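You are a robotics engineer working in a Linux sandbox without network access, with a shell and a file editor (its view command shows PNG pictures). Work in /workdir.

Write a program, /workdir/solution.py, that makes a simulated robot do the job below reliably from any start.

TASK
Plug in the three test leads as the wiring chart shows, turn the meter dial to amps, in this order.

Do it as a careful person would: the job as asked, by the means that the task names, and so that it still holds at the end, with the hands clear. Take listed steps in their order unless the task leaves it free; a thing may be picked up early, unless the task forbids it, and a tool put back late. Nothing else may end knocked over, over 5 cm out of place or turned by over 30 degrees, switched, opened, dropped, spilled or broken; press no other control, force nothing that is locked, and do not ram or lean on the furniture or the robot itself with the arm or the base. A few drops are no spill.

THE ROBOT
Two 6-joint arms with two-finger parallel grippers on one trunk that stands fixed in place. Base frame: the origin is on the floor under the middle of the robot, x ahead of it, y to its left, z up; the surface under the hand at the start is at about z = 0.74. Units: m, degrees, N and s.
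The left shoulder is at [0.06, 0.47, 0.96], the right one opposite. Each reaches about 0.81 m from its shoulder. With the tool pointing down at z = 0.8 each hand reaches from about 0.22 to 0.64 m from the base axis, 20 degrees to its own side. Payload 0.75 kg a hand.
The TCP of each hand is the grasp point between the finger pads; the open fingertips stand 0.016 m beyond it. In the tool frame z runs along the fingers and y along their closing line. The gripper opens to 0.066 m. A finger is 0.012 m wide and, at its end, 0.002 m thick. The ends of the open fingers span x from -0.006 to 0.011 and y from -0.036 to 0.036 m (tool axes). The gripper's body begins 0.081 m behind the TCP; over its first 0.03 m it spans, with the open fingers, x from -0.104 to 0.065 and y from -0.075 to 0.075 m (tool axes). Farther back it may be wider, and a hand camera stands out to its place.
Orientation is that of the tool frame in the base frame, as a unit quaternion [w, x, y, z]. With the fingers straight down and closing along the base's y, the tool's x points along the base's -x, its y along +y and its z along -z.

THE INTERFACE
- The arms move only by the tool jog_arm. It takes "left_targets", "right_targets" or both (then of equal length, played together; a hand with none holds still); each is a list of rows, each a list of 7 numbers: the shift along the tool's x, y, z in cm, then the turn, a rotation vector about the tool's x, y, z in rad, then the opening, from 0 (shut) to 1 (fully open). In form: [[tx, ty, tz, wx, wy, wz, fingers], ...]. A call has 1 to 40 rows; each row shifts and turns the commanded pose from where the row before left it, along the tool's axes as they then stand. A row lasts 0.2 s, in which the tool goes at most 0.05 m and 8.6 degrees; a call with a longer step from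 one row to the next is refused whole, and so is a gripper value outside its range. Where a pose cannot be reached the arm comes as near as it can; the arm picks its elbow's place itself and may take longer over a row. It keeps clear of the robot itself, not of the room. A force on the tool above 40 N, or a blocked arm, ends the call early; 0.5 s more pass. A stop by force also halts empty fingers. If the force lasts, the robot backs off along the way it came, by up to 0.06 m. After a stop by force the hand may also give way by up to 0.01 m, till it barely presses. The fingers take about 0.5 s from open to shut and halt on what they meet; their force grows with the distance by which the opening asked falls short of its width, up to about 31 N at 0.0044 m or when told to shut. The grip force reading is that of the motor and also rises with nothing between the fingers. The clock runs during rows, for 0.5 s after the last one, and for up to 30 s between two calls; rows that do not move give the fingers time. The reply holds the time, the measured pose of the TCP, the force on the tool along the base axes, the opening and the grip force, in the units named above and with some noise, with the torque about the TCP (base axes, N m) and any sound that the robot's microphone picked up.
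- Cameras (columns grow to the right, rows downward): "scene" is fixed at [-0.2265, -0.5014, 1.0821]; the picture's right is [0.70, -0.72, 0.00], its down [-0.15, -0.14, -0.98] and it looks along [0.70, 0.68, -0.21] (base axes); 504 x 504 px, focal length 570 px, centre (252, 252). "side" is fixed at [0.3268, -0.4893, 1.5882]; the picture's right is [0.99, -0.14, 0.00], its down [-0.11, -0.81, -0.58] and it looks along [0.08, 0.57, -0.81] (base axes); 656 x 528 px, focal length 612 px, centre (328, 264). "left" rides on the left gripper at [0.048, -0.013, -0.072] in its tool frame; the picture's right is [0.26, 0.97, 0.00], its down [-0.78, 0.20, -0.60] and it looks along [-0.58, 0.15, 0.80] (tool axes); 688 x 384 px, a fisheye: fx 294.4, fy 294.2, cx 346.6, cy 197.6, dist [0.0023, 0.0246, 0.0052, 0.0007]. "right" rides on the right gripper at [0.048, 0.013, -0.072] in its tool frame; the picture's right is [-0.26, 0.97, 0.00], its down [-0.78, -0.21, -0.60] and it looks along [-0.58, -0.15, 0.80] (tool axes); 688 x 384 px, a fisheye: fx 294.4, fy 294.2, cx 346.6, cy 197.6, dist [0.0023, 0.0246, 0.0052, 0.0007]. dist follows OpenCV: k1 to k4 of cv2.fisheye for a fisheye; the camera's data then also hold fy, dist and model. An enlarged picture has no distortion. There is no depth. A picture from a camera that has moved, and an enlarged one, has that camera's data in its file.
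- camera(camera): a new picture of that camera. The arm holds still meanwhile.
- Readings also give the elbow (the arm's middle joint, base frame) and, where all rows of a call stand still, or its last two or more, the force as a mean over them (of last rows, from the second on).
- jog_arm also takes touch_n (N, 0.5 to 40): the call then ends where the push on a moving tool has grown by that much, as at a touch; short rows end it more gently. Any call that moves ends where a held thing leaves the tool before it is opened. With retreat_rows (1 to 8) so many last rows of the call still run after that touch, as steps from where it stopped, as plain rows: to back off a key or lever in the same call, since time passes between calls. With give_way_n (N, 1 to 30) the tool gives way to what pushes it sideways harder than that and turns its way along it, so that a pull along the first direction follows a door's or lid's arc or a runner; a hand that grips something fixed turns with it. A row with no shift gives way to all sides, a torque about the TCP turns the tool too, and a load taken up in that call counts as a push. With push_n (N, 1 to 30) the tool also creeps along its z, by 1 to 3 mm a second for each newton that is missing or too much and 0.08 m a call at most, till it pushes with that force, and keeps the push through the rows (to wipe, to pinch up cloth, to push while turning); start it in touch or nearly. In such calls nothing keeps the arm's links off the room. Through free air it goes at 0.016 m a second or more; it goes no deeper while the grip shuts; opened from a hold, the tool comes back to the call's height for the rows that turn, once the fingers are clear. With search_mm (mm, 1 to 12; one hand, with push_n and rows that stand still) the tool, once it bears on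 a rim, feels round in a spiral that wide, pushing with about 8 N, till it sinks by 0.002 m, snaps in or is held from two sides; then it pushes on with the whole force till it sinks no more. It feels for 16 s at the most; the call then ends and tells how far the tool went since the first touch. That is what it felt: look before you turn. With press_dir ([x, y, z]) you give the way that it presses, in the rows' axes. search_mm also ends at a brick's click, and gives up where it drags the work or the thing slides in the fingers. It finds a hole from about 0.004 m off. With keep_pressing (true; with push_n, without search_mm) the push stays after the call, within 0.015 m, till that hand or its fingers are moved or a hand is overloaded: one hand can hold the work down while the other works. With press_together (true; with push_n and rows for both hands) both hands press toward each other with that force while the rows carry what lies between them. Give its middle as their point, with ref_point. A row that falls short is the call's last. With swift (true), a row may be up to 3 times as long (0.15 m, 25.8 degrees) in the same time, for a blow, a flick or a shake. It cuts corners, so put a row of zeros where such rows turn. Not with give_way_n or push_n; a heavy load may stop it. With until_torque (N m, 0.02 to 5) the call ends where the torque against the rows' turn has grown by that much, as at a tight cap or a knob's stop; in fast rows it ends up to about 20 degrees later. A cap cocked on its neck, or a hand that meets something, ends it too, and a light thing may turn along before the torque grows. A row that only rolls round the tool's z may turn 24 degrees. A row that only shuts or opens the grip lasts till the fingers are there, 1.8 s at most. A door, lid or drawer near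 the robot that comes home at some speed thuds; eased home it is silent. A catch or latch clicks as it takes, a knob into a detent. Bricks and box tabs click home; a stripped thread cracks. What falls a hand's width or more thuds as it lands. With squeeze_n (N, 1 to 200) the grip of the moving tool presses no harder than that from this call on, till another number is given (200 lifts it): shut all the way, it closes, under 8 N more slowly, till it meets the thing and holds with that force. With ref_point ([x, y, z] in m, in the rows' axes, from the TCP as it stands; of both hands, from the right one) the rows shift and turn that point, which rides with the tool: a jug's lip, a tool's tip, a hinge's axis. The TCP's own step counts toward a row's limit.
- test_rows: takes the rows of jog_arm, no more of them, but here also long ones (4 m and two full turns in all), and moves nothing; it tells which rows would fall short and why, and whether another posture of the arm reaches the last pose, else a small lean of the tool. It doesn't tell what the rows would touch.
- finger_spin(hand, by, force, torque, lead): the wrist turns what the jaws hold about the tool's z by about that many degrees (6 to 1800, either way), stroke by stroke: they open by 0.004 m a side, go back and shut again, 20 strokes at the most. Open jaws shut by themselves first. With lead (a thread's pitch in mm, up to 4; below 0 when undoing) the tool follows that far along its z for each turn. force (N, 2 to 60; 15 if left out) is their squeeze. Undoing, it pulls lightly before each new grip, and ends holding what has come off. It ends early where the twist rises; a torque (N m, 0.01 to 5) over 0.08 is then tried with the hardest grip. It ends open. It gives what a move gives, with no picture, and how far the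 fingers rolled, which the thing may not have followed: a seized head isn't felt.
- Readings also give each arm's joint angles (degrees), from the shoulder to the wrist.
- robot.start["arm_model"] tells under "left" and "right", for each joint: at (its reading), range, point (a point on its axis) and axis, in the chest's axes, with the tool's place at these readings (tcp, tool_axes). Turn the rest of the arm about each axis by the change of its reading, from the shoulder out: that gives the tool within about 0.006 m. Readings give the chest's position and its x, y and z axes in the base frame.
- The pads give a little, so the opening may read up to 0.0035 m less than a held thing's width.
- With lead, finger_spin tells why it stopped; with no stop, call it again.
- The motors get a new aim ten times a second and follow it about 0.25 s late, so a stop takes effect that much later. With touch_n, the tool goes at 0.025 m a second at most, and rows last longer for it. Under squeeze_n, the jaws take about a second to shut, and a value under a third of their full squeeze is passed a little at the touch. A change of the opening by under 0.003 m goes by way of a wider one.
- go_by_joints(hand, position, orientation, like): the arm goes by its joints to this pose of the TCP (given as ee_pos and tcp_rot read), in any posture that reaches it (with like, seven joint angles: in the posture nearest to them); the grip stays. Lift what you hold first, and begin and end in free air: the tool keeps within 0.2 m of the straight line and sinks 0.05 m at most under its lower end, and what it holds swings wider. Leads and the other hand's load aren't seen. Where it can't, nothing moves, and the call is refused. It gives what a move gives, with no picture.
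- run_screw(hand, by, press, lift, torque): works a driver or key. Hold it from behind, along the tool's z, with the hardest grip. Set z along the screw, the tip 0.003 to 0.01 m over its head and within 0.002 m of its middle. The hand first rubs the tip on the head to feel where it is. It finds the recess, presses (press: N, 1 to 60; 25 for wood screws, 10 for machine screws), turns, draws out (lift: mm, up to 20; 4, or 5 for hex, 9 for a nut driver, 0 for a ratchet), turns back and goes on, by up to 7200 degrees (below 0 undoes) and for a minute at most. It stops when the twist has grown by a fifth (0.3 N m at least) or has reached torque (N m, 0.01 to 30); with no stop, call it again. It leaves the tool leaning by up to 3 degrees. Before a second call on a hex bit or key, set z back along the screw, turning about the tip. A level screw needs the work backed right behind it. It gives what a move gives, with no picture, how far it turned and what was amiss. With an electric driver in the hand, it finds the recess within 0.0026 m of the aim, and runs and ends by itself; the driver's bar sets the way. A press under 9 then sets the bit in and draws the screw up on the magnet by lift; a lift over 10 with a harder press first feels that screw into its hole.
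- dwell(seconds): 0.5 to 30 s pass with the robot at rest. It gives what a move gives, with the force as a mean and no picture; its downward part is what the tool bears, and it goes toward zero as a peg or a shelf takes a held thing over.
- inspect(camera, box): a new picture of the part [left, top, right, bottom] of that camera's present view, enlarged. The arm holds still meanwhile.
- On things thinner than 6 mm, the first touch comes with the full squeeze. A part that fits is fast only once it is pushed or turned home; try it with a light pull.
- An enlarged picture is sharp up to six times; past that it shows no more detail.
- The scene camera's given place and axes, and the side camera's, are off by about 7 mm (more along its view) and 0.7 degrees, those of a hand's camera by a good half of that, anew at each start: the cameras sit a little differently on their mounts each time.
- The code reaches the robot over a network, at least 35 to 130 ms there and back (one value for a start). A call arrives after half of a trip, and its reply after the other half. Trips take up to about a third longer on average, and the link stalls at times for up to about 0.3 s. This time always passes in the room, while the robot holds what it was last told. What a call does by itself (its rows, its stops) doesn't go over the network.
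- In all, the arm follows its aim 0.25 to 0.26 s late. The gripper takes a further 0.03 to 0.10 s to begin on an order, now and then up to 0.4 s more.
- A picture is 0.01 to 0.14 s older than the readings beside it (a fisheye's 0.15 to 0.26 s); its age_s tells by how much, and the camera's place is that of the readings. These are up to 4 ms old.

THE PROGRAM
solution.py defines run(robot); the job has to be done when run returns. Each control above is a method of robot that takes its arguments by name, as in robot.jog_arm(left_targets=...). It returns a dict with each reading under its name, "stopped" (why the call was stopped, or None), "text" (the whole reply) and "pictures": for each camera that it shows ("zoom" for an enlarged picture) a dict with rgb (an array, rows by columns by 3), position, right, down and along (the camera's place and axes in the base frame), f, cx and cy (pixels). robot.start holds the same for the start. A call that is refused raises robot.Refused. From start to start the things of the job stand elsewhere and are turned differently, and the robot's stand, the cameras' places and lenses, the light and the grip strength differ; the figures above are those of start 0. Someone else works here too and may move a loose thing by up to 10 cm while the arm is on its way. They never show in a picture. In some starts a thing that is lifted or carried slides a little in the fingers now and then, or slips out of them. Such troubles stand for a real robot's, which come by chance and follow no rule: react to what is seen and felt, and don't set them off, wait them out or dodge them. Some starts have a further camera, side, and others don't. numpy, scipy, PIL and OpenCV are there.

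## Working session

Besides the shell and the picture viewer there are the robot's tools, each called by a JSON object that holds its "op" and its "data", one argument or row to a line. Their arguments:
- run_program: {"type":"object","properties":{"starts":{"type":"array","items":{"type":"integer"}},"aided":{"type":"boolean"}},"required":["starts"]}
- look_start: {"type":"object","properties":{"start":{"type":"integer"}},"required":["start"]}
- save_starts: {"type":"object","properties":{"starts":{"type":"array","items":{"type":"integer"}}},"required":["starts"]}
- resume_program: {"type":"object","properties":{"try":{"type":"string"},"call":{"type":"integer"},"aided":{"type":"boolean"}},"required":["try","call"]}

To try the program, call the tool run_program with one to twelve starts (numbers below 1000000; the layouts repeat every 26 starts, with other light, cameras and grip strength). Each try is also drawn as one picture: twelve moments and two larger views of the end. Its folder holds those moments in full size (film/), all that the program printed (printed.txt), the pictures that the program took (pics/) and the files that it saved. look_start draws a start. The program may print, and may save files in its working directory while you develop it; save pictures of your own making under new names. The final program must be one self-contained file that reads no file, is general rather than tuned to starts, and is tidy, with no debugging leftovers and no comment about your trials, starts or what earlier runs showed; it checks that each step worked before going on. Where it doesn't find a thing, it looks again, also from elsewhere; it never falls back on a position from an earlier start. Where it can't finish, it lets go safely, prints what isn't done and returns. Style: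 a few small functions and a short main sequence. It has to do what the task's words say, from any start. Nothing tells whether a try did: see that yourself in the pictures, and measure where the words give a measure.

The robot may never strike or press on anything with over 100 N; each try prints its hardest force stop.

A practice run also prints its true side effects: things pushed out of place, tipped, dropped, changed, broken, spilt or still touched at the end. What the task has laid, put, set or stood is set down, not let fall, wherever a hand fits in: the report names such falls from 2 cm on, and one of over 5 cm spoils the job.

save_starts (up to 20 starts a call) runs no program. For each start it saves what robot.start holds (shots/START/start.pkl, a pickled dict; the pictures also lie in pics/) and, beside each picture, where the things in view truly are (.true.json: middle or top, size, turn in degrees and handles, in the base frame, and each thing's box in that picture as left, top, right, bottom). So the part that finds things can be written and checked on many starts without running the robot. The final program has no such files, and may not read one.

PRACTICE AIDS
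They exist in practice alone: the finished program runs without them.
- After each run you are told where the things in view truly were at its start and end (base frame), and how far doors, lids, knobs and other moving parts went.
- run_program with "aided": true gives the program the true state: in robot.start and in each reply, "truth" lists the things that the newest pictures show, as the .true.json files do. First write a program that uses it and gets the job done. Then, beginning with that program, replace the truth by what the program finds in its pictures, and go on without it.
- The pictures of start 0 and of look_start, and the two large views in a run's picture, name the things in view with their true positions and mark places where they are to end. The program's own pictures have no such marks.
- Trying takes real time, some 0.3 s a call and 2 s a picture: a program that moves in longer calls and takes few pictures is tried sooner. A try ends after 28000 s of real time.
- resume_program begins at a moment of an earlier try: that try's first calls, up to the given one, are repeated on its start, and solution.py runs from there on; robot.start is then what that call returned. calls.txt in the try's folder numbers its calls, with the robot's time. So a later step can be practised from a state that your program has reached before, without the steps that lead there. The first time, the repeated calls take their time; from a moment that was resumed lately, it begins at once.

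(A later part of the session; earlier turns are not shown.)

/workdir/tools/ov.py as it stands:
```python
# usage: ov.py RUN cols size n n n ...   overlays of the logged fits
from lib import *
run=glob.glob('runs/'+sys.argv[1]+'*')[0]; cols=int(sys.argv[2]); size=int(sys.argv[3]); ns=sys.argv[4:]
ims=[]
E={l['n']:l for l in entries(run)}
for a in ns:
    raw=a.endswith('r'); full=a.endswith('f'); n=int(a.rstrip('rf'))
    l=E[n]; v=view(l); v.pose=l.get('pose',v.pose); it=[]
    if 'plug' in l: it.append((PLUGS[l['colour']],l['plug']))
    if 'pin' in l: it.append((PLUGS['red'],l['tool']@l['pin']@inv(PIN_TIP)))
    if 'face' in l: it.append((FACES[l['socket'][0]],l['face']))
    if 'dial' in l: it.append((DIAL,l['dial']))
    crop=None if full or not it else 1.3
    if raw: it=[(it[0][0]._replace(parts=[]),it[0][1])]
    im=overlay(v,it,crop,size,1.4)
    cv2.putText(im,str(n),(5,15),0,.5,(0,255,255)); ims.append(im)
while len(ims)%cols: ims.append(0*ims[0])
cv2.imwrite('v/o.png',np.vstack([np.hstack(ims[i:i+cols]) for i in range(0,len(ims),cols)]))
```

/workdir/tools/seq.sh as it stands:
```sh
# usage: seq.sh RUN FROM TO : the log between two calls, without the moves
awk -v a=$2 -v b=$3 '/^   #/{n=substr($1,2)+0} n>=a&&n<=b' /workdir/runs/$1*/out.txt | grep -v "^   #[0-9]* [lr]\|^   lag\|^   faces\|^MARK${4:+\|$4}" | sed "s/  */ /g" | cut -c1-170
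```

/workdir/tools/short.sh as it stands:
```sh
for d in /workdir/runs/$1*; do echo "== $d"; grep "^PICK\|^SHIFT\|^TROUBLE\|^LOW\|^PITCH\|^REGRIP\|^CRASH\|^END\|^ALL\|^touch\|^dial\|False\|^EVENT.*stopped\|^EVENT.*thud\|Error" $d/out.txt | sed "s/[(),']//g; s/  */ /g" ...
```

{"op": "run_program", "data": {
  "starts": [97,98,99,100,101,102,103,106,111,113,114,121]
}}

```text
start 97: the program ran to its end; ended at 523 s after 368 calls; force stops 0; side effects: none; picture: runs/038_start97/film.png
truly, at the start (base frame, m): red test lead middle [0.288, 0.067, 0.743]; red banana plug middle [0.316, 0.327, 0.746], turned -91.0 degrees; red banana plug middle [0.259, -0.193, 0.746], turned -112.0 degrees; yellow test lead middle [0.322, 0.051, 0.743]; yellow banana plug middle [0.351, 0.246, 0.746], turned -81.0 degrees; yellow banana plug middle [0.295, -0.144, 0.746], turned -111.0 degrees; black test lead middle [0.403, -0.046, 0.743]; black banana plug middle [0.441, 0.168, 0.746], turned 41.0 degrees; black banana plug middle [0.383, -0.262, 0.746], turned 145.0 degrees; meter dial middle [0.506, -0.083, 0.782], turned to 0.0 degrees (shut 0.0, open 135.0); orange multimeter middle [0.518, -0.083, 0.758], turned -93.0 degrees; test jig middle [0.524, 0.049, 0.759], turned -89.0 degrees; bench supply middle [0.57, 0.269, 0.81], turned -75.0 degrees; teal microscope camera middle [0.303, 0.398, 0.759], turned -84.0 degrees
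truly, at the end (base frame, m): red test lead middle [0.42, 0.074, 0.776]; red banana plug middle [0.478, 0.213, 0.782], turned 101.0 degrees; red banana plug middle [0.454, -0.049, 0.789], turned 156.0 degrees; yellow test lead middle [0.488, -0.035, 0.891]; yellow banana plug middle [0.482, 0.028, 0.781], turned 1.0 degrees; yellow banana plug middle [0.452, -0.075, 0.789], turned 175.0 degrees; black test lead middle [0.431, 0.165, 0.779]; black banana plug middle [0.463, 0.271, 0.782], turned 104.0 degrees; black banana plug middle [0.482, 0.068, 0.781], turned -179.0 degrees; meter dial middle [0.508, -0.079, 0.782], turned to 135.0 degrees (shut 0.0, open 135.0); teal microscope camera middle [0.303, 0.398, 0.759], turned -84.0 degrees; red column knob middle [0.303, 0.467, 0.748], turned -90.0 degrees; rubber eye cup middle [0.372, 0.422, 0.747], turned -90.0 degrees; short spacer middle [0.303, 0.536, 0.751], turned -97.0 degrees; eyepiece middle [0.438, 0.422, 0.764], turned -90.0 degrees; rubber eye cup middle [0.372, 0.492, 0.747], turned -90.0 degrees
truly, parts that move: meter dial turns from 0 (shut) to 135 (open) degrees: 0 at the start, 0 to 135 on the way, 135 at the end
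All three leads are plugged in, and the dial points at amps.

start 98: the program ran to its end; ended at 461 s after 299 calls; force stops 0; side effects: none; picture: runs/038_start98/film.png
truly, at the start (base frame, m): red test lead middle [0.282, -0.036, 0.743]; red banana plug middle [0.314, 0.224, 0.746], turned -92.0 degrees; red banana plug middle [0.249, -0.296, 0.746], turned -113.0 degrees; yellow test lead middle [0.321, -0.166, 0.743]; yellow banana plug middle [0.316, 0.031, 0.746], turned -71.0 degrees; yellow banana plug middle [0.327, -0.363, 0.746], turned -102.0 degrees; black test lead middle [0.42, -0.005, 0.743]; black banana plug middle [0.457, 0.208, 0.746], turned -86.0 degrees; black banana plug middle [0.383, -0.219, 0.746], turned -122.0 degrees; meter dial middle [0.529, -0.213, 0.782], turned to 0.0 degrees (shut 0.0, open 135.0); orange multimeter middle [0.541, -0.213, 0.758], turned -88.0 degrees; bench supply middle [0.571, 0.09, 0.81], turned -95.0 degrees; teal microscope camera middle [0.303, 0.298, 0.759], turned -84.0 degrees; test jig middle [0.584, -0.075, 0.759], turned -74.0 degrees; rubber eye cup middle [0.372, 0.322, 0.747], turned -90.0 degrees; eyepiece middle [0.438, 0.322, 0.764], turned -90.0 degrees
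truly, at the end (base frame, m): red test lead middle [0.42, -0.051, 0.78]; red banana plug middle [0.466, 0.07, 0.782], turned 85.0 degrees; red banana plug middle [0.475, -0.185, 0.789], turned 154.0 degrees; yellow test lead middle [0.532, -0.156, 0.89]; yellow banana plug middle [0.55, -0.106, 0.781], turned 6.0 degrees; yellow banana plug middle [0.476, -0.211, 0.789], turned 172.0 degrees; black test lead middle [0.458, 0.036, 0.782]; black banana plug middle [0.471, 0.13, 0.782], turned 84.0 degrees; black banana plug middle [0.539, -0.067, 0.781], turned -171.0 degrees; meter dial middle [0.532, -0.21, 0.782], turned to 135.0 degrees (shut 0.0, open 135.0); short spacer middle [0.303, 0.435, 0.751], turned -97.0 degrees; red column knob middle [0.303, 0.367, 0.748], turned -90.0 degrees; teal microscope camera middle [0.303, 0.298, 0.759], turned -84.0 degrees; long spacer middle [0.303, 0.505, 0.76], turned -85.0 degrees; camera adapter middle [0.372, 0.472, 0.761], turned -90.0 degrees; rubber eye cup middle [0.372, 0.392, 0.747], turned -90.0 degrees
truly, parts that move: meter dial turns from 0 (shut) to 135 (open) degrees: 0 at the start, 0 to 135 on the way, 135 at the end
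All three leads are plugged in, and the dial points at amps.

start 99: the program ran to its end; ended at 1303 s after 704 calls; force stops 2, the hardest at 40 N; side effects: none; picture: runs/038_start99/film.png
truly, at the start (base frame, m): red test lead middle [0.232, -0.03, 0.743]; red banana plug middle [0.22, 0.232, 0.746], turned -82.0 degrees; red banana plug middle [0.245, -0.292, 0.746], turned -103.0 degrees; yellow test lead middle [0.354, -0.093, 0.743]; yellow banana plug middle [0.363, 0.103, 0.746], turned -75.0 degrees; yellow banana plug middle [0.346, -0.291, 0.746], turned -105.0 degrees; black test lead middle [0.39, -0.079, 0.743]; black banana plug middle [0.4, 0.138, 0.746], turned -79.0 degrees; black banana plug middle [0.381, -0.296, 0.746], turned -115.0 degrees; meter dial middle [0.512, -0.255, 0.782], turned to 0.0 degrees (shut 0.0, open 135.0); bench supply middle [0.572, 0.133, 0.81], turned -74.0 degrees; test jig middle [0.516, -0.095, 0.759], turned -96.0 degrees; orange multimeter middle [0.524, -0.256, 0.758], turned -94.0 degrees; teal microscope camera middle [0.303, 0.298, 0.759], turned -84.0 degrees; eyepiece middle [0.438, 0.322, 0.764], turned -90.0 degrees; rubber eye cup middle [0.372, 0.322, 0.747], turned -90.0 degrees
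truly, at the end (base frame, m): red test lead middle [0.23, -0.03, 0.743]; red banana plug middle [0.195, 0.228, 0.746], turned -1.0 degrees; red banana plug middle [0.245, -0.292, 0.746], turned -107.0 degrees; yellow test lead middle [0.466, -0.137, 0.815]; yellow banana plug middle [0.472, -0.11, 0.781], turned -4.0 degrees; yellow banana plug middle [0.457, -0.251, 0.789], turned 86.0 degrees; black test lead middle [0.396, 0.043, 0.801]; black banana plug middle [0.455, 0.164, 0.782], turned -84.0 degrees; black banana plug middle [0.476, -0.07, 0.781], turned 176.0 degrees; meter dial middle [0.512, -0.255, 0.782], turned to 0.0 degrees (shut 0.0, open 135.0); teal microscope camera middle [0.303, 0.298, 0.759], turned -84.0 degrees; red column knob middle [0.303, 0.367, 0.748], turned -90.0 degrees; rubber eye cup middle [0.372, 0.322, 0.747], turned -90.0 degrees; short spacer middle [0.303, 0.436, 0.751], turned -97.0 degrees; eyepiece middle [0.438, 0.323, 0.764], turned -90.0 degrees; rubber eye cup middle [0.372, 0.392, 0.747], turned -90.0 degrees
truly, parts that move: meter dial turns from 0 (shut) to 135 (open) degrees: 0 at the start, 0 to 0 on the way, 0 at the end
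Trying again: the plug didn't go into supply -
Trying again: the plug isn't in the fingers
Trying again: the plug isn't in the fingers
Trying again: the plug isn't in the fingers
Trying again: the plug isn't in the fingers
Trying again: the plug isn't in the fingers
Trying again: the black plug isn't where it was seen
Trying again: the plug isn't in the fingers
Trying again: the plug isn't in the fingers
Trying again: the plug isn't in the fingers
Trying again: the plug isn't in the fingers
Trying again: the plug isn't in the fingers
Trying again: a plug lies out of reach
Trying again: a plug lies out of reach

start 100: the program ran to its end; ended at 488 s after 309 calls; force stops 0; side effects: none; picture: runs/038_start100/film.png
truly, at the start (base frame, m): red test lead middle [0.256, -0.071, 0.743]; red banana plug middle [0.247, 0.191, 0.746], turned -83.0 degrees; red banana plug middle [0.266, -0.333, 0.746], turned -104.0 degrees; yellow test lead middle [0.317, -0.11, 0.743]; yellow banana plug middle [0.294, 0.085, 0.746], turned -66.0 degrees; yellow banana plug middle [0.342, -0.306, 0.746], turned -96.0 degrees; black test lead middle [0.408, -0.054, 0.743]; black banana plug middle [0.413, 0.163, 0.746], turned -78.0 degrees; black banana plug middle [0.403, -0.27, 0.746], turned -113.0 degrees; meter dial middle [0.551, -0.24, 0.782], turned to 0.0 degrees (shut 0.0, open 135.0); test jig middle [0.52, -0.067, 0.759], turned -84.0 degrees; teal microscope camera middle [0.303, 0.298, 0.759], turned -84.0 degrees; bench supply middle [0.6, 0.132, 0.81], turned -79.0 degrees; orange multimeter middle [0.563, -0.242, 0.758], turned -103.0 degrees; rubber eye cup middle [0.372, 0.322, 0.747], turned -90.0 degrees; eyepiece middle [0.438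, 0.322, 0.764], turned -90.0 degrees
truly, at the end (base frame, m): red test lead middle [0.454, -0.067, 0.79]; red banana plug middle [0.505, 0.082, 0.782], turned -50.0 degrees; red banana plug middle [0.504, -0.201, 0.789], turned 158.0 degrees; yellow test lead middle [0.516, -0.162, 0.887]; yellow banana plug middle [0.48, -0.091, 0.781], turned 7.0 degrees; yellow banana plug middle [0.498, -0.226, 0.789], turned 168.0 degrees; black test lead middle [0.442, 0.043, 0.784]; black banana plug middle [0.493, 0.141, 0.782], turned 85.0 degrees; black banana plug middle [0.476, -0.051, 0.781], turned -173.0 degrees; meter dial middle [0.552, -0.239, 0.782], turned to 134.0 degrees (shut 0.0, open 135.0); short spacer middle [0.303, 0.435, 0.751], turned -97.0 degrees; red column knob middle [0.303, 0.367, 0.748], turned -90.0 degrees; teal microscope camera middle [0.303, 0.298, 0.759], turned -84.0 degrees; long spacer middle [0.303, 0.505, 0.76], turned -85.0 degrees; camera adapter middle [0.372, 0.472, 0.761], turned -90.0 degrees; rubber eye cup middle [0.372, 0.392, 0.747], turned -90.0 degrees
truly, parts that move: meter dial turns from 0 (shut) to 135 (open) degrees: 0 at the start, 0 to 135 on the way, 134 at the end
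All three leads are plugged in, and the dial points at amps.

start 101: the program ran to its end; ended at 501 s after 323 calls; force stops 0; side effects: none; picture: runs/038_start101/film.png
truly, at the start (base frame, m): red test lead middle [0.242, -0.016, 0.743]; red banana plug middle [0.225, 0.245, 0.746], turned -81.0 degrees; red banana plug middle [0.259, -0.278, 0.746], turned -102.0 degrees; yellow test lead middle [0.348, 0.019, 0.743]; yellow banana plug middle [0.344, 0.215, 0.746], turned -71.0 degrees; yellow banana plug middle [0.353, -0.179, 0.746], turned -102.0 degrees; black test lead middle [0.405, -0.053, 0.743]; black banana plug middle [0.442, 0.161, 0.746], turned -86.0 degrees; black banana plug middle [0.369, -0.267, 0.746], turned -122.0 degrees; meter dial middle [0.521, -0.234, 0.782], turned to 0.0 degrees (shut 0.0, open 135.0); bench supply middle [0.571, 0.137, 0.81], turned -70.0 degrees; test jig middle [0.547, -0.063, 0.759], turned -84.0 degrees; teal microscope camera middle [0.303, 0.298, 0.759], turned -84.0 degrees; eyepiece middle [0.438, 0.322, 0.764], turned -90.0 degrees; rubber eye cup middle [0.372, 0.322, 0.747], turned -90.0 degrees; orange multimeter middle [0.533, -0.232, 0.758], turned -82.0 degrees
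truly, at the end (base frame, m): red test lead middle [0.429, -0.077, 0.781]; red banana plug middle [0.484, 0.074, 0.782], turned 4.0 degrees; red banana plug middle [0.462, -0.215, 0.789], turned 176.0 degrees; yellow test lead middle [0.519, -0.141, 0.845]; yellow banana plug middle [0.508, -0.087, 0.782], turned 6.0 degrees; yellow banana plug middle [0.466, -0.241, 0.789], turned -12.0 degrees; black test lead middle [0.437, 0.033, 0.782]; black banana plug middle [0.464, 0.13, 0.782], turned 64.0 degrees; black banana plug middle [0.504, -0.048, 0.781], turned -174.0 degrees; meter dial middle [0.521, -0.234, 0.782], turned to 134.2 degrees (shut 0.0, open 135.0); short spacer middle [0.303, 0.435, 0.751], turned -97.0 degrees; red column knob middle [0.303, 0.367, 0.748], turned -90.0 degrees; teal microscope camera middle [0.303, 0.298, 0.759], turned -84.0 degrees; long spacer middle [0.303, 0.505, 0.76], turned -85.0 degrees; camera adapter middle [0.372, 0.472, 0.761], turned -90.0 degrees; rubber eye cup middle [0.372, 0.392, 0.747], turned -90.0 degrees
truly, parts that move: meter dial turns from 0 (shut) to 135 (open) degrees: 0 at the start, 0 to 135 on the way, 134.2 at the end
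All three leads are plugged in, and the dial points at amps.

start 102: the program ran to its end; ended at 526 s after 328 calls; force stops 1, the hardest at 40 N; side effects: none; picture: runs/038_start102/film.png
truly, at the start (base frame, m): red test lead middle [0.326, -0.006, 0.743]; red banana plug middle [0.348, 0.254, 0.746], turned -89.0 degrees; red banana plug middle [0.304, -0.268, 0.746], turned -111.0 degrees; yellow test lead middle [0.448, -0.062, 0.744]; yellow banana plug middle [0.403, 0.129, 0.746], turned -164.0 degrees; yellow banana plug middle [0.495, -0.254, 0.746], turned -29.0 degrees; black test lead middle [0.438, -0.001, 0.743]; black banana plug middle [0.443, 0.216, 0.746], turned -76.0 degrees; black banana plug middle [0.434, -0.218, 0.746], turned -111.0 degrees; meter dial middle [0.596, -0.139, 0.782], turned to 0.0 degrees (shut 0.0, open 135.0); bench supply middle [0.58, 0.195, 0.81], turned -80.0 degrees; teal microscope camera middle [0.353, 0.348, 0.759], turned -84.0 degrees; test jig middle [0.582, 0.0, 0.759], turned -76.0 degrees; rubber eye cup middle [0.422, 0.372, 0.747], turned -90.0 degrees; eyepiece middle [0.488, 0.372, 0.764], turned -90.0 degrees; orange multimeter middle [0.608, -0.137, 0.758], turned -82.0 degrees
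truly, at the end (base frame, m): red test lead middle [0.454, 0.008, 0.776]; red banana plug middle [0.485, 0.141, 0.782], turned -140.0 degrees; red banana plug middle [0.538, -0.118, 0.79], turned 158.0 degrees; yellow test lead middle [0.521, -0.053, 0.797]; yellow banana plug middle [0.546, -0.029, 0.781], turned 17.0 degrees; yellow banana plug middle [0.542, -0.144, 0.789], turned 78.0 degrees; black test lead middle [0.479, 0.054, 0.787]; black banana plug middle [0.472, 0.2, 0.782], turned 100.0 degrees; black banana plug middle [0.537, 0.01, 0.781], turned -165.0 degrees; meter dial middle [0.597, -0.137, 0.782], turned to 134.1 degrees (shut 0.0, open 135.0); teal microscope camera middle [0.353, 0.348, 0.759], turned -84.0 degrees; red column knob middle [0.353, 0.417, 0.748], turned -90.0 degrees; short spacer middle [0.353, 0.486, 0.751], turned -97.0 degrees; long spacer middle [0.353, 0.556, 0.76], turned -85.0 degrees; rubber eye cup middle [0.422, 0.372, 0.747], turned -90.0 degrees; rubber eye cup middle [0.422, 0.442, 0.747], turned -90.0 degrees
truly, parts that move: meter dial turns from 0 (shut) to 135 (open) degrees: 0 at the start, 0 to 135 on the way, 134.1 at the end
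Trying again: the right arm stopped early
All three leads are plugged in, and the dial points at amps.

start 103: the program ran to its end; ended at 1269 s after 605 calls; force stops 0; side effects: none; picture: runs/038_start103/film.png
truly, at the start (base frame, m): red test lead middle [0.372, -0.007, 0.743]; red banana plug middle [0.449, 0.244, 0.746], turned 155.0 degrees; red banana plug middle [0.329, -0.266, 0.746], turned 126.0 degrees; yellow test lead middle [0.375, 0.009, 0.743]; yellow banana plug middle [0.398, 0.205, 0.746], turned -79.0 degrees; yellow banana plug middle [0.351, -0.187, 0.746], turned -110.0 degrees; black test lead middle [0.482, -0.028, 0.743]; black banana plug middle [0.513, 0.187, 0.746], turned -85.0 degrees; black banana plug middle [0.452, -0.243, 0.746], turned -120.0 degrees; meter dial middle [0.596, -0.254, 0.782], turned to 0.0 degrees (shut 0.0, open 135.0); teal microscope camera middle [0.353, 0.298, 0.759], turned -84.0 degrees; bench supply middle [0.603, 0.082, 0.81], turned -95.0 degrees; orange multimeter middle [0.608, -0.254, 0.758], turned -87.0 degrees; test jig middle [0.557, -0.079, 0.759], turned -68.0 degrees; rubber eye cup middle [0.422, 0.322, 0.747], turned -90.0 degrees
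truly, at the end (base frame, m): red test lead middle [0.472, -0.051, 0.788]; red banana plug middle [0.496, 0.061, 0.782], turned 85.0 degrees; red banana plug middle [0.541, -0.227, 0.789], turned -100.0 degrees; yellow test lead middle [0.517, -0.147, 0.816]; yellow banana plug middle [0.526, -0.113, 0.781], turned 102.0 degrees; yellow banana plug middle [0.542, -0.253, 0.789], turned 163.0 degrees; black test lead middle [0.454, 0.015, 0.776]; black banana plug middle [0.503, 0.12, 0.782], turned 84.0 degrees; black banana plug middle [0.511, -0.076, 0.781], turned 173.0 degrees; meter dial middle [0.598, -0.251, 0.782], turned to 135.0 degrees (shut 0.0, open 135.0); short spacer middle [0.353, 0.435, 0.751], turned -97.0 degrees; red column knob middle [0.353, 0.367, 0.748], turned -90.0 degrees; teal microscope camera middle [0.353, 0.298, 0.759], turned -84.0 degrees; long spacer middle [0.353, 0.505, 0.76], turned -85.0 degrees; camera adapter middle [0.422, 0.472, 0.761], turned -90.0 degrees; rubber eye cup middle [0.422, 0.392, 0.747], turned -90.0 degrees
truly, parts that move: meter dial turns from 0 (shut) to 135 (open) degrees: 0 at the start, 0 to 135 on the way, 135 at the end
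Trying again: the yellow plug can't be reached as it lies
Trying again: the yellow plug isn't where it was seen
All three leads are plugged in, and the dial points at amps.

start 106: the program ran to its end; ended at 908 s after 468 calls; force stops 0; side effects: none; picture: runs/038_start106/film.png
truly, at the start (base frame, m): red test lead middle [0.229, 0.015, 0.743]; red banana plug middle [0.223, 0.277, 0.746], turned -83.0 degrees; red banana plug middle [0.234, -0.247, 0.746], turned -105.0 degrees; yellow test lead middle [0.37, 0.144, 0.743]; yellow banana plug middle [0.383, 0.34, 0.746], turned -75.0 degrees; yellow banana plug middle [0.359, -0.053, 0.746], turned -155.0 degrees; black test lead middle [0.368, -0.02, 0.743]; black banana plug middle [0.294, 0.185, 0.746], turned -153.0 degrees; black banana plug middle [0.423, -0.23, 0.746], turned 24.0 degrees; meter dial middle [0.521, -0.107, 0.782], turned to 0.0 degrees (shut 0.0, open 135.0); orange multimeter middle [0.533, -0.107, 0.758], turned -91.0 degrees; test jig middle [0.597, 0.026, 0.759], turned -77.0 degrees; teal microscope camera middle [0.303, 0.398, 0.759], turned -84.0 degrees; bench supply middle [0.656, 0.252, 0.81], turned -63.0 degrees; eyepiece middle [0.438, 0.422, 0.764], turned -90.0 degrees; rubber eye cup middle [0.372, 0.422, 0.747], turned -90.0 degrees
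truly, at the end (base frame, m): red test lead middle [0.46, 0.053, 0.777]; red banana plug middle [0.577, 0.179, 0.782], turned 29.0 degrees; red banana plug middle [0.466, -0.078, 0.789], turned 147.0 degrees; yellow test lead middle [0.552, -0.069, 0.809]; yellow banana plug middle [0.465, -0.104, 0.789], turned -126.0 degrees; yellow banana plug middle [0.561, -0.002, 0.781], turned -178.0 degrees; black test lead middle [0.565, 0.103, 0.788]; black banana plug middle [0.549, 0.232, 0.782], turned 88.0 degrees; black banana plug middle [0.552, 0.037, 0.781], turned 171.0 degrees; meter dial middle [0.521, -0.106, 0.782], turned to 129.6 degrees (shut 0.0, open 135.0); teal microscope camera middle [0.303, 0.398, 0.759], turned -84.0 degrees; red column knob middle [0.303, 0.467, 0.748], turned -90.0 degrees; rubber eye cup middle [0.372, 0.422, 0.747], turned -90.0 degrees; short spacer middle [0.303, 0.536, 0.751], turned -97.0 degrees; eyepiece middle [0.438, 0.422, 0.764], turned -90.0 degrees; rubber eye cup middle [0.372, 0.492, 0.747], turned -90.0 degrees
truly, parts that move: meter dial turns from 0 (shut) to 135 (open) degrees: 0 at the start, 0 to 135 on the way, 129.6 at the end
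Trying again: the dial's pointer doesn't show
Trying again: the dial's pointer doesn't show
Trying again: the dial's pointer doesn't show
Trying again: the dial's pointer doesn't show
Trying again: the dial's pointer doesn't show
Trying again: the dial's pointer doesn't show
Trying again: the dial's pointer doesn't show
Trying again: the dial's pointer doesn't show
Trying again: the dial's pointer doesn't show
Not done: the dial

start 111: the program ran to its end; ended at 550 s after 347 calls; force stops 0; side effects: none; picture: runs/038_start111/film.png
truly, at the start (base frame, m): red test lead middle [0.316, 0.098, 0.743]; red banana plug middle [0.303, 0.359, 0.746], turned -82.0 degrees; red banana plug middle [0.329, -0.164, 0.746], turned -103.0 degrees; yellow test lead middle [0.449, 0.2, 0.743]; yellow banana plug middle [0.418, 0.394, 0.746], turned -61.0 degrees; yellow banana plug middle [0.468, 0.005, 0.746], turned -85.0 degrees; black test lead middle [0.443, 0.09, 0.744]; black banana plug middle [0.464, 0.306, 0.746], turned -63.0 degrees; black banana plug middle [0.406, -0.123, 0.746], turned 178.0 degrees; meter dial middle [0.567, -0.128, 0.782], turned to 0.0 degrees (shut 0.0, open 135.0); bench supply middle [0.597, 0.271, 0.81], turned -72.0 degrees; test jig middle [0.578, 0.089, 0.759], turned -55.0 degrees; teal microscope camera middle [0.353, 0.448, 0.759], turned -84.0 degrees; rubber eye cup middle [0.422, 0.472, 0.747], turned -90.0 degrees; eyepiece middle [0.488, 0.472, 0.764], turned -90.0 degrees
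truly, at the end (base frame, m): red test lead middle [0.471, 0.054, 0.778]; red banana plug middle [0.509, 0.211, 0.782], turned -72.0 degrees; red banana plug middle [0.519, -0.089, 0.789], turned 156.0 degrees; yellow test lead middle [0.528, -0.018, 0.791]; yellow banana plug middle [0.555, 0.049, 0.781], turned 4.0 degrees; yellow banana plug middle [0.513, -0.114, 0.79], turned -102.0 degrees; black test lead middle [0.478, 0.166, 0.78]; black banana plug middle [0.49, 0.267, 0.782], turned 107.0 degrees; black banana plug middle [0.532, 0.081, 0.781], turned -165.0 degrees; meter dial middle [0.567, -0.127, 0.782], turned to 133.8 degrees (shut 0.0, open 135.0); teal microscope camera middle [0.353, 0.448, 0.759], turned -84.0 degrees; red column knob middle [0.353, 0.517, 0.748], turned -90.0 degrees; rubber eye cup middle [0.422, 0.472, 0.747], turned -90.0 degrees; short spacer middle [0.353, 0.586, 0.751], turned -97.0 degrees; rubber eye cup middle [0.422, 0.542, 0.747], turned -90.0 degrees; eyepiece middle [0.488, 0.472, 0.764], turned -90.0 degrees
truly, parts that move: meter dial turns from 0 (shut) to 135 (open) degrees: 0 at the start, 0 to 135 on the way, 133.8 at the end
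All three leads are plugged in, and the dial points at amps.

start 113: the program ran to its end; ended at 545 s after 347 calls; force stops 0; side effects: none; picture: runs/038_start113/film.png
truly, at the start (base frame, m): red test lead middle [0.329, 0.057, 0.743]; red banana plug middle [0.298, 0.317, 0.746], turned -140.0 degrees; red banana plug middle [0.368, -0.203, 0.746], turned -35.0 degrees; yellow test lead middle [0.353, 0.043, 0.744]; yellow banana plug middle [0.369, 0.239, 0.746], turned -43.0 degrees; yellow banana plug middle [0.324, -0.152, 0.746], turned -136.0 degrees; black test lead middle [0.389, 0.094, 0.743]; black banana plug middle [0.406, 0.31, 0.746], turned -83.0 degrees; black banana plug middle [0.373, -0.122, 0.746], turned -116.0 degrees; meter dial middle [0.536, -0.131, 0.782], turned to 0.0 degrees (shut 0.0, open 135.0); orange multimeter middle [0.547, -0.134, 0.758], turned -103.0 degrees; bench supply middle [0.56, 0.243, 0.81], turned -59.0 degrees; teal microscope camera middle [0.303, 0.398, 0.759], turned -84.0 degrees; test jig middle [0.573, 0.038, 0.759], turned -63.0 degrees; eyepiece middle [0.438, 0.422, 0.764], turned -90.0 degrees; rubber eye cup middle [0.372, 0.422, 0.747], turned -90.0 degrees
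truly, at the end (base frame, m): red test lead middle [0.432, 0.032, 0.774]; red banana plug middle [0.488, 0.164, 0.782], turned 133.0 degrees; red banana plug middle [0.491, -0.088, 0.789], turned 147.0 degrees; yellow test lead middle [0.562, -0.066, 0.838]; yellow banana plug middle [0.544, 0.001, 0.781], turned 106.0 degrees; yellow banana plug middle [0.484, -0.113, 0.789], turned 75.0 degrees; black test lead middle [0.466, 0.11, 0.779]; black banana plug middle [0.457, 0.215, 0.782], turned -23.0 degrees; black banana plug middle [0.527, 0.037, 0.781], turned 176.0 degrees; meter dial middle [0.539, -0.128, 0.782], turned to 135.0 degrees (shut 0.0, open 135.0); teal microscope camera middle [0.303, 0.398, 0.759], turned -84.0 degrees; red column knob middle [0.303, 0.467, 0.748], turned -90.0 degrees; rubber eye cup middle [0.372, 0.422, 0.747], turned -90.0 degrees; short spacer middle [0.303, 0.536, 0.751], turned -97.0 degrees; rubber eye cup middle [0.372, 0.492, 0.747], turned -90.0 degrees; eyepiece middle [0.438, 0.422, 0.764], turned -90.0 degrees
truly, parts that move: meter dial turns from 0 (shut) to 135 (open) degrees: 0 at the start, 0 to 135 on the way, 135 at the end
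All three leads are plugged in, and the dial points at amps.

start 114: the program ran to its end; ended at 494 s after 320 calls; force stops 0; side effects: none; picture: runs/038_start114/film.png
truly, at the start (base frame, m): red test lead middle [0.279, -0.031, 0.743]; red banana plug middle [0.273, 0.231, 0.746], turned -83.0 degrees; red banana plug middle [0.285, -0.293, 0.746], turned -105.0 degrees; yellow test lead middle [0.321, 0.045, 0.743]; yellow banana plug middle [0.308, 0.241, 0.746], turned -69.0 degrees; yellow banana plug middle [0.335, -0.152, 0.746], turned -99.0 degrees; black test lead middle [0.409, 0.051, 0.743]; black banana plug middle [0.397, 0.267, 0.746], turned -74.0 degrees; black banana plug middle [0.421, -0.166, 0.746], turned -109.0 degrees; meter dial middle [0.552, -0.19, 0.782], turned to 0.0 degrees (shut 0.0, open 135.0); bench supply middle [0.576, 0.162, 0.81], turned -83.0 degrees; test jig middle [0.603, -0.013, 0.759], turned -74.0 degrees; teal microscope camera middle [0.303, 0.348, 0.759], turned -84.0 degrees; orange multimeter middle [0.564, -0.192, 0.758], turned -98.0 degrees; eyepiece middle [0.438, 0.372, 0.764], turned -90.0 degrees; rubber eye cup middle [0.372, 0.372, 0.747], turned -90.0 degrees
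truly, at the end (base frame, m): red test lead middle [0.446, -0.021, 0.78]; red banana plug middle [0.477, 0.121, 0.782], turned -9.0 degrees; red banana plug middle [0.5, -0.157, 0.789], turned 142.0 degrees; yellow test lead middle [0.559, -0.133, 0.878]; yellow banana plug middle [0.496, -0.183, 0.789], turned -18.0 degrees; yellow banana plug middle [0.568, -0.044, 0.781], turned 96.0 degrees; black test lead middle [0.447, 0.07, 0.796]; black banana plug middle [0.47, 0.18, 0.782], turned -83.0 degrees; black banana plug middle [0.557, -0.005, 0.781], turned -174.0 degrees; meter dial middle [0.552, -0.191, 0.782], turned to 134.0 degrees (shut 0.0, open 135.0); teal microscope camera middle [0.303, 0.348, 0.759], turned -84.0 degrees; red column knob middle [0.303, 0.417, 0.748], turned -90.0 degrees; short spacer middle [0.303, 0.485, 0.751], turned -97.0 degrees; rubber eye cup middle [0.372, 0.372, 0.747], turned -90.0 degrees; rubber eye cup middle [0.372, 0.442, 0.747], turned -90.0 degrees; long spacer middle [0.303, 0.555, 0.76], turned -85.0 degrees
truly, parts that move: meter dial turns from 0 (shut) to 135 (open) degrees: 0 at the start, 0 to 134 on the way, 134 at the end
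All three leads are plugged in, and the dial points at amps.

start 121: the program ran to its end; ended at 502 s after 328 calls; force stops 0; side effects: none; picture: runs/038_start121/film.png
truly, at the start (base frame, m): red test lead middle [0.337, -0.097, 0.743]; red banana plug middle [0.341, 0.164, 0.746], turned -86.0 degrees; red banana plug middle [0.333, -0.36, 0.746], turned -107.0 degrees; yellow test lead middle [0.381, -0.075, 0.743]; yellow banana plug middle [0.412, 0.12, 0.746], turned -82.0 degrees; yellow banana plug middle [0.35, -0.27, 0.746], turned -112.0 degrees; black test lead middle [0.472, -0.115, 0.743]; black banana plug middle [0.476, 0.102, 0.746], turned -78.0 degrees; black banana plug middle [0.468, -0.331, 0.746], turned -113.0 degrees; meter dial middle [0.577, -0.215, 0.782], turned to 0.0 degrees (shut 0.0, open 135.0); teal microscope camera middle [0.353, 0.298, 0.759], turned -84.0 degrees
truly, at the end (base frame, m): red test lead middle [0.506, -0.044, 0.782]; red banana plug middle [0.563, 0.11, 0.782], turned -64.0 degrees; red banana plug middle [0.525, -0.183, 0.79], turned 148.0 degrees; yellow test lead middle [0.565, -0.151, 0.884]; yellow banana plug middle [0.555, -0.066, 0.781], turned -2.0 degrees; yellow banana plug middle [0.522, -0.208, 0.789], turned 164.0 degrees; black test lead middle [0.51, 0.069, 0.784]; black banana plug middle [0.549, 0.169, 0.782], turned -73.0 degrees; black banana plug middle [0.565, -0.027, 0.781], turned -173.0 degrees; meter dial middle [0.577, -0.215, 0.782], turned to 133.9 degrees (shut 0.0, open 135.0); short spacer middle [0.353, 0.435, 0.751], turned -97.0 degrees; red column knob middle [0.353, 0.367, 0.748], turned -90.0 degrees; teal microscope camera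 middle [0.353, 0.298, 0.759], turned -84.0 degrees; long spacer middle [0.353, 0.505, 0.76], turned -85.0 degrees; camera adapter middle [0.422, 0.472, 0.761], turned -90.0 degrees; rubber eye cup middle [0.422, 0.392, 0.747], turned -90.0 degrees
truly, parts that move: meter dial turns from 0 (shut) to 135 (open) degrees: 0 at the start, 0 to 135 on the way, 133.9 at the end
All three leads are plugged in, and the dial points at amps.
```

```bash
cd /workdir && cp -r src src_038; for s in 99 103; do sh tools/short.sh 038_start$s | cut -c1-90; done; for s in 102 106; do sh tools/short.sh 038_start$s | grep -v "^touch\|^PICK"| cut -c1-90 | head -14; done
```

```text
== /workdir/runs/038_start99
PICK black 399 125 741|84 left for supply - [ 40. -7. -24.]
touch [4.4 0.4 0. ] on face [0. 1.3 7.3]
REGRIP
REGRIP
REGRIP
RESULT supply - False
TROUBLE #110 the plug didnt go into supply -
PICK black 464 123 766|13 left for supply - [40. 0. 0.]
TROUBLE #148 the plug isnt in the fingers
EVENT #150 stopped in row 4 left hand: the force on the tool passed its limit at 40 N the 
SHIFT black 461 125 775|12 left to 382 173 757|-137 [-26. 0. 180.]
TROUBLE #185 the plug isnt in the fingers
EVENT #187 stopped in row 4 left hand: the force on the tool passed its limit at 40 N the 
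PICK black 382 -220 741|-88 right for jig - [40. 0. 0.]
PICK black 458 137 756|4 left for supply - [40. 0. 12.]
TROUBLE #277 the plug isnt in the fingers
SHIFT black 458 138 760|4 left to 379 191 756|34 [40. 0. 0.]
TROUBLE #332 the plug isnt in the fingers
PICK black 448 150 776|5 left for supply - [40. 0. 24.]
PITCH 27 [0.47 0.48 0.54]
TROUBLE #372 the plug isnt in the fingers
EVENT #375 stopped in row 10 left hand: the held thing left the tool; the commanded pose i
SHIFT black 449 264 743|72 left to 293 202 756|132 [-4. 0. 0.]
TROUBLE #391 the black plug isnt where it was seen
PICK black 448 264 743|72 left for supply - [ 40. -14. -24.]
PICK yellow 359 91 747|84 right for jig + [40. 0. 12.]
touch [-1.2 -2.2 -1. ] on face [ 0. -1.8 -3. ]
PICK yellow 401 -255 749|-99 right for meter COM [40. 0. 24.]
SHIFT red 218 205 744|90 left to 290 195 756|-89 [ -4. -20. 180.]
TROUBLE #563 the plug isnt in the fingers
SHIFT red 212 219 745|88 left to 314 202 756|73 [-4. 20. 0.]
TROUBLE #591 the plug isnt in the fingers
SHIFT red 205 204 746|95 left to 291 192 756|95 [40. 20. 30.]
TROUBLE #619 the plug isnt in the fingers
SHIFT red 202 204 745|96 left to 292 192 756|96 [40. 20. 30.]
TROUBLE #647 the plug isnt in the fingers
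SHIFT red 199 203 746|99 left to 271 193 756|114 [40. 20. 30.]
TROUBLE #675 the plug isnt in the fingers
TROUBLE #689 a plug lies out of reach
TROUBLE #703 a plug lies out of reach
CRASH " line 1144 in <genexpr>
 if s.last[time] > 1300: raise RuntimeErrortoo long
RuntimeError: too long
END t 1303.0 rt 1529
== /workdir/runs/038_start103
SHIFT black 515 183 744|81 left to 292 145 757|156 [-15. -10. -15.]
PICK black 285 148 743|161 left for supply - [40. 0. 0.]
PICK black 450 -182 742|-83 right for jig - [40. 0. 24.]
touch [ 1.7 -1.7 -1.5] on face [ 0. -2.1 1.7]
SHIFT yellow 400 202 745|83 left to 291 118 757|98 [7. 0. 0.]
PICK yellow 289 143 748|105 right for jig + [40. 0. 0.]
PITCH 25 [0.53 0.47 0.65 0.65]
TROUBLE #170 the yellow plug cant be reached as it lies
SHIFT yellow 288 143 749|104 left to 340 91 757|89 [29. 0. 0.]
PICK yellow 327 124 753|51 right for jig + [26. 0. 0.]
PICK yellow 347 -183 737|-93 right for meter COM [40. 0. 0.]
TROUBLE #335 the yellow plug isnt where it was seen
SHIFT yellow 346 -183 736|-93 right to 389 -193 757|-78 [7. 0. 0.]
PICK yellow 393 -206 745|-77 right for meter COM [ 40. 0. -12.]
PICK red 445 209 742|103 left for supply + [ 40. -7. -24.]
PICK red 375 -211 747|-157 right for meter A [ 26. 0. -12.]
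dial 0.73 moved [-10. 12.4 5.1] [-0.2 2.9 -0.3] angle 0
dial 0.68 moved [-0.6 0.3 0.8] [-0.1 -0. 0.1] angle 0
dial 0.71 moved [-2.3 2.1 -0.4] [-0. -0. -0.8] angle 135
ALL DONE
END t 1269.3 rt 1561
== /workdir/runs/038_start102
EVENT #141 stopped in row 1 right hand: the force on the tool passed its limit at 40 N the
TROUBLE #141 the right arm stopped early
SHIFT yellow 526 -216 752|-55 right to 415 -216 757|-85 [-26. 0. 0.]
dial 0.61 moved [ 2.2 -0.2 -4.6] [ 2.8 -0.7 4.3] angle -3
dial 0.59 moved [-0.6 0.4 -0.1] [ 0.1 -0.1 0.3] angle 0
dial 0.65 moved [-0.6 -0.8 0.6] [ 0. 0.2 -0.1] angle 135
ALL DONE
END t 526.1 rt 812
== /workdir/runs/038_start106
SHIFT black 427 -172 738|-90 right to 315 49 757|-150 [-26. 0. 0.]
SHIFT yellow 388 345 747|87 left to 382 -100 757|-47 [29. 0. 0.]
PITCH 18 [0.58 0.43 0.62 0.64]
PITCH 19 [0.57 0.45 0.63 0.63]
PITCH 19 [0.58 0.46 0.61 0.6]
SHIFT yellow 377 -70 745|-170 right to 318 -79 756|129 [-4. 0. 0.]
dial 0.67 moved [ 8.9 -22.7 -13.9] [-1. -3.1 0.9] angle 0
dial 0.66 moved [-1.3 -0.5 1.6] [0. 0.4 0.4] angle 0
dial 0.69 moved [-0.8 0.4 -0.6] [-0.3 -0.2 -0.6] angle 129
TROUBLE #367 the dials pointer doesnt show
TROUBLE #379 the dials pointer doesnt show
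TROUBLE #391 the dials pointer doesnt show
TROUBLE #403 the dials pointer doesnt show
```

```bash
cd /workdir && sh tools/seq.sh 038_start99 0 110 "step\|push [359] \|down\|hole" | cut -c1-110 | head -60; grep -o "#[0-9]* pic" runs/038_start99/out.txt | tr -d '#pic\n'
```

```text
 #3 pic
mount left 0.49 [5.2 0.6 2.4]
LOOK left [540. 190.] {} ['black 0.19 (404 125 747|84)']
 #5 pic
mount left 0.38 [4.5 1. 3.4]
LOOK left [540. 20.] {'supply': '(488 97 740|-77)'} []
 #8 pic
mount right 0.39 [ 2.6 -3.9 -5.7]
LOOK right [ 540. -170.] {'meter': '(524 -258 776|-95)', 'jig': '(520 -96 770|-98)'} []
 #11 pic
mount left 0.76 [4.8 1.2 2.5]
LOOK left [403.6 125.5] {'supply': '(483 92 740|-76)'} ['yellow 0.26 (359 93 747|84)', 'black 0.17 (399 125 74
PICK black (399 125 741|84) left for ('supply', '-') [ 40. -7. -24.]
 #13 pic
sight black 0.52 (392 125 736|84) [-0.6 6.8 -5. ] [-0. 0. 0.2]
 #15 pic
sight black 0.59 (395 127 737|85) [ 2.2 -2.3 1.1] [-0. -0. 0.7]
tilt [ 1.4 -1.8 0.2]
width 10.9
 #28 pic
in hand [-2.9 -0. -0. ] pitch 0.3 tip [ 1.4 -0.6 -3.9]
INSERT ('supply', '-') left bearing [11. 90.] [ 57. 41. 92. -56. 47. -69.]
 #31 pic
socket 0.79 moved [-6.1 2.2 -1.8] tilt [ 0. -1.2 0. ]
 #34 pic
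socket 0.69 moved [1.1 2.2 0.3] tilt [ 0.4 -0.8 -0. ]
 push 7 [-1. -0.1 -0.6] [0 0 1] s [8 4 2] F [ 14 -15 -8]
 push 11 [-0.1 0.8 -0.4] [0 0 1] s [12 6 4] F [ 16 -14 -6]
 #45 pic
socket 0.62 moved [-0.6 1.6 0. ] tilt [ 0.3 -0.8 -0. ]
touch [4.4 0.4 0. ] on face [0. 1.3 7.3]
 #48 pic
socket 0.66 moved [ 0.2 -1.2 0.1] tilt [ 0.3 -0.7 -0. ]
 push 7 [-0.1 0.1 -0.2] [-1 0 1] s [8 4 3] F [10 -5 -4]
 push 11 [4.9 1.9 0.1] [0 0 1] s [9 4 4] F [10 -8 -4]
 push 12 [7.7 2.2 0.2] [-1 0 1] s [12 5 4] F [ 15 -13 -6]
 push 14 [ 8. 2.2 -0. ] [-1 0 1] s [17 6 5] F [ 19 -16 -7]
 push 16 [ 9.4 1.4 -2.3] [0 4 1] s [17 9 6] F [17 -6 -9]
 push 18 [ 9.7 1.3 -3. ] [0 4 1] s [21 10 8] F [21 -8 -7]
 push 20 [10.4 2.6 -2.9] [0 1 5] s [24 11 10] F [ 25 -13 -7]
 push 22 [11.4 1.6 -3.1] [-1 -2 3] s [26 11 13] F [25 3 -9]
 push 24 [13. 0.8 -4.7] [-1 0 0] s [26 13 14] F [26 3 -7]
REGRIP
 push 7 [22. 2.7 -3.2] [0 0 0] s [8 4 3] F [11 -7 -5]
 push 11 [24. 3.1 -3.2] [0 0 1] s [13 7 4] F [ 15 -11 -3]
 push 13 [24.1 3.2 -3.2] [0 0 1] s [16 8 5] F [17 -9 -4]
 push 15 [24.6 2.8 -3.5] [0 2 0] s [17 11 5] F [18 -5 -8]
 push 17 [24.5 4. -3.5] [0 1 3] s [21 11 7] F [ 25 -15 -9]
 push 19 [24.3 3.9 -3.6] [-1 -2 2] s [23 11 9] F [ 26 1 -12]
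 push 21 [24.5 2.7 -3.6] [-1 -1 0] s [24 13 9] F [24 3 -9]
 push 23 [24.7 2.8 -3.7] [0 3 0] s [27 17 8] F [ 25 -12 -4]
REGRIP
 push 7 [24.3 3.1 -3.4] [-1 0 1] s [8 4 3] F [10 -2 -6]
 push 11 [24.5 3.3 -3.5] [-1 0 1] s [13 6 4] F [14 1 -8]
 push 13 [24.5 3.3 -3.5] [-1 0 1] s [16 8 5] F [17 -4 -7]
 push 15 [24.7 2.7 -4.1] [0 2 0] s [18 10 5] F [19 -5 -9]
 push 17 [24.5 4.1 -4.1] [0 1 3] s [21 11 7] F [ 23 -13 -8]
 push 19 [24.6 3.9 -3.7] [-1 -2 2] s [23 10 9] F [ 24 -2 -10]
 push 21 [24.9 2.8 -3.9] [-1 -1 0] s [24 13 9] F [ 25 1 -11]
 push 23 [24.7 3.2 -4.1] [0 3 0] s [27 16 8] F [ 26 -13 -6]
3 5 8 11 13 15 28 31 34 45 48 117 120 122 125 127 129 154 157 159 162 164 166 168 190 193 195 197 199 201 214 217 220 238 240 242 245 247 249 252 255 257 284 287 289 292 294 296 298 301 303 305 308 310 313 315 339 342 344 347 349 351 353 379 382 384 387 389 391 397 400 402 405 407 409 422 425 428 447 450 452 463 466 469 481 484 504 506 508 520 523 526 546 548 550 552 569 572 574 577 579 581 583 597 600 602 605 607 609 611 625 628 630 633 635 637 639 653 656 658 661 663 665 667 681 684 686 689 695 698 700 703 
```

```bash
cd /workdir && python3 tools/ov.py 038_start99 4 450 28f 31f 34f 45f 48f 127f 129f 550f 552f 581f 583f 611f; sh tools/seq.sh 038_start99 548 592 "LOOK\|hole" | cut -c1-100
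```

```text
 #548 pic
SHIFT red (218 205 744|90) left to (290 195 756|-89) [ -4. -20. 180.]
 #550 pic
sight red 0.83 (219 222 735|89) [16.8 -0.5 -9.2] [ 0.3 0.8 -0.6]
 #552 pic
sight red 0.85 (217 225 739|89) [2.9 1.7 4.4] [0.2 0.5 0. ]
tilt [ 2.7 1.8 -0.2]
 step [-14.4 -0.7 0.6] [0 0 0] s [ 0 1 -1] F [-6 8 -7]
 step [-12.5 1.4 0.3] [ 0 -1 -1] s [ 1 -1 0] F [-7 8 -7]
 step [-10.6 -0.4 1.2] [-1 -1 -2] s [ 2 -1 -1] F [-5 7 -5]
 step [-7.9 -1.1 -0.8] [-1 -2 -2] s [ 2 1 -1] F [-7 7 -7]
 step [-7.4 -1.2 -1.2] [-1 -3 -2] s [5 2 1] F [-3 7 -7]
 step [-7.2 -1.1 -0.8] [-1 -4 -3] s [7 3 1] F [ 3 6 -3]
 down [-7.7 -1.1 -1.3] [-1 -4 -3] s [1 1 0] F [-9 7 -6]
width 0.0
TROUBLE #563 the plug isn't in the fingers
 #569 pic
 #572 pic
 #574 pic
 #577 pic
 #579 pic
SHIFT red (212 219 745|88) left to (314 202 756|73) [-4. 20. 0.]
 #581 pic
sight red 0.81 (217 218 740|89) [-0.6 -5.2 -5.2] [0.1 0.2 0.4]
 #583 pic
sight red 0.8 (215 221 742|88) [3.2 2.3 1.4] [ 0.1 0.2 -0.2]
tilt [ 2.1 1.8 -1. ]
 step [-11.9 0.1 0.1] [0 0 0] s [1 0 0] F [ 5 2 -4]
 step [-8.7 0.4 -0.5] [0 0 0] s [2 0 0] F [ 4 2 -2]
 step [-6.5 1.2 -0.6] [0 0 0] s [ 1 -1 1] F [13 -2 0]
 down [-6.4 1.3 -0.6] [0 0 0] s [1 1 0] F [12 3 -4]
width 0.0
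TROUBLE #591 the plug isn't in the fingers
```

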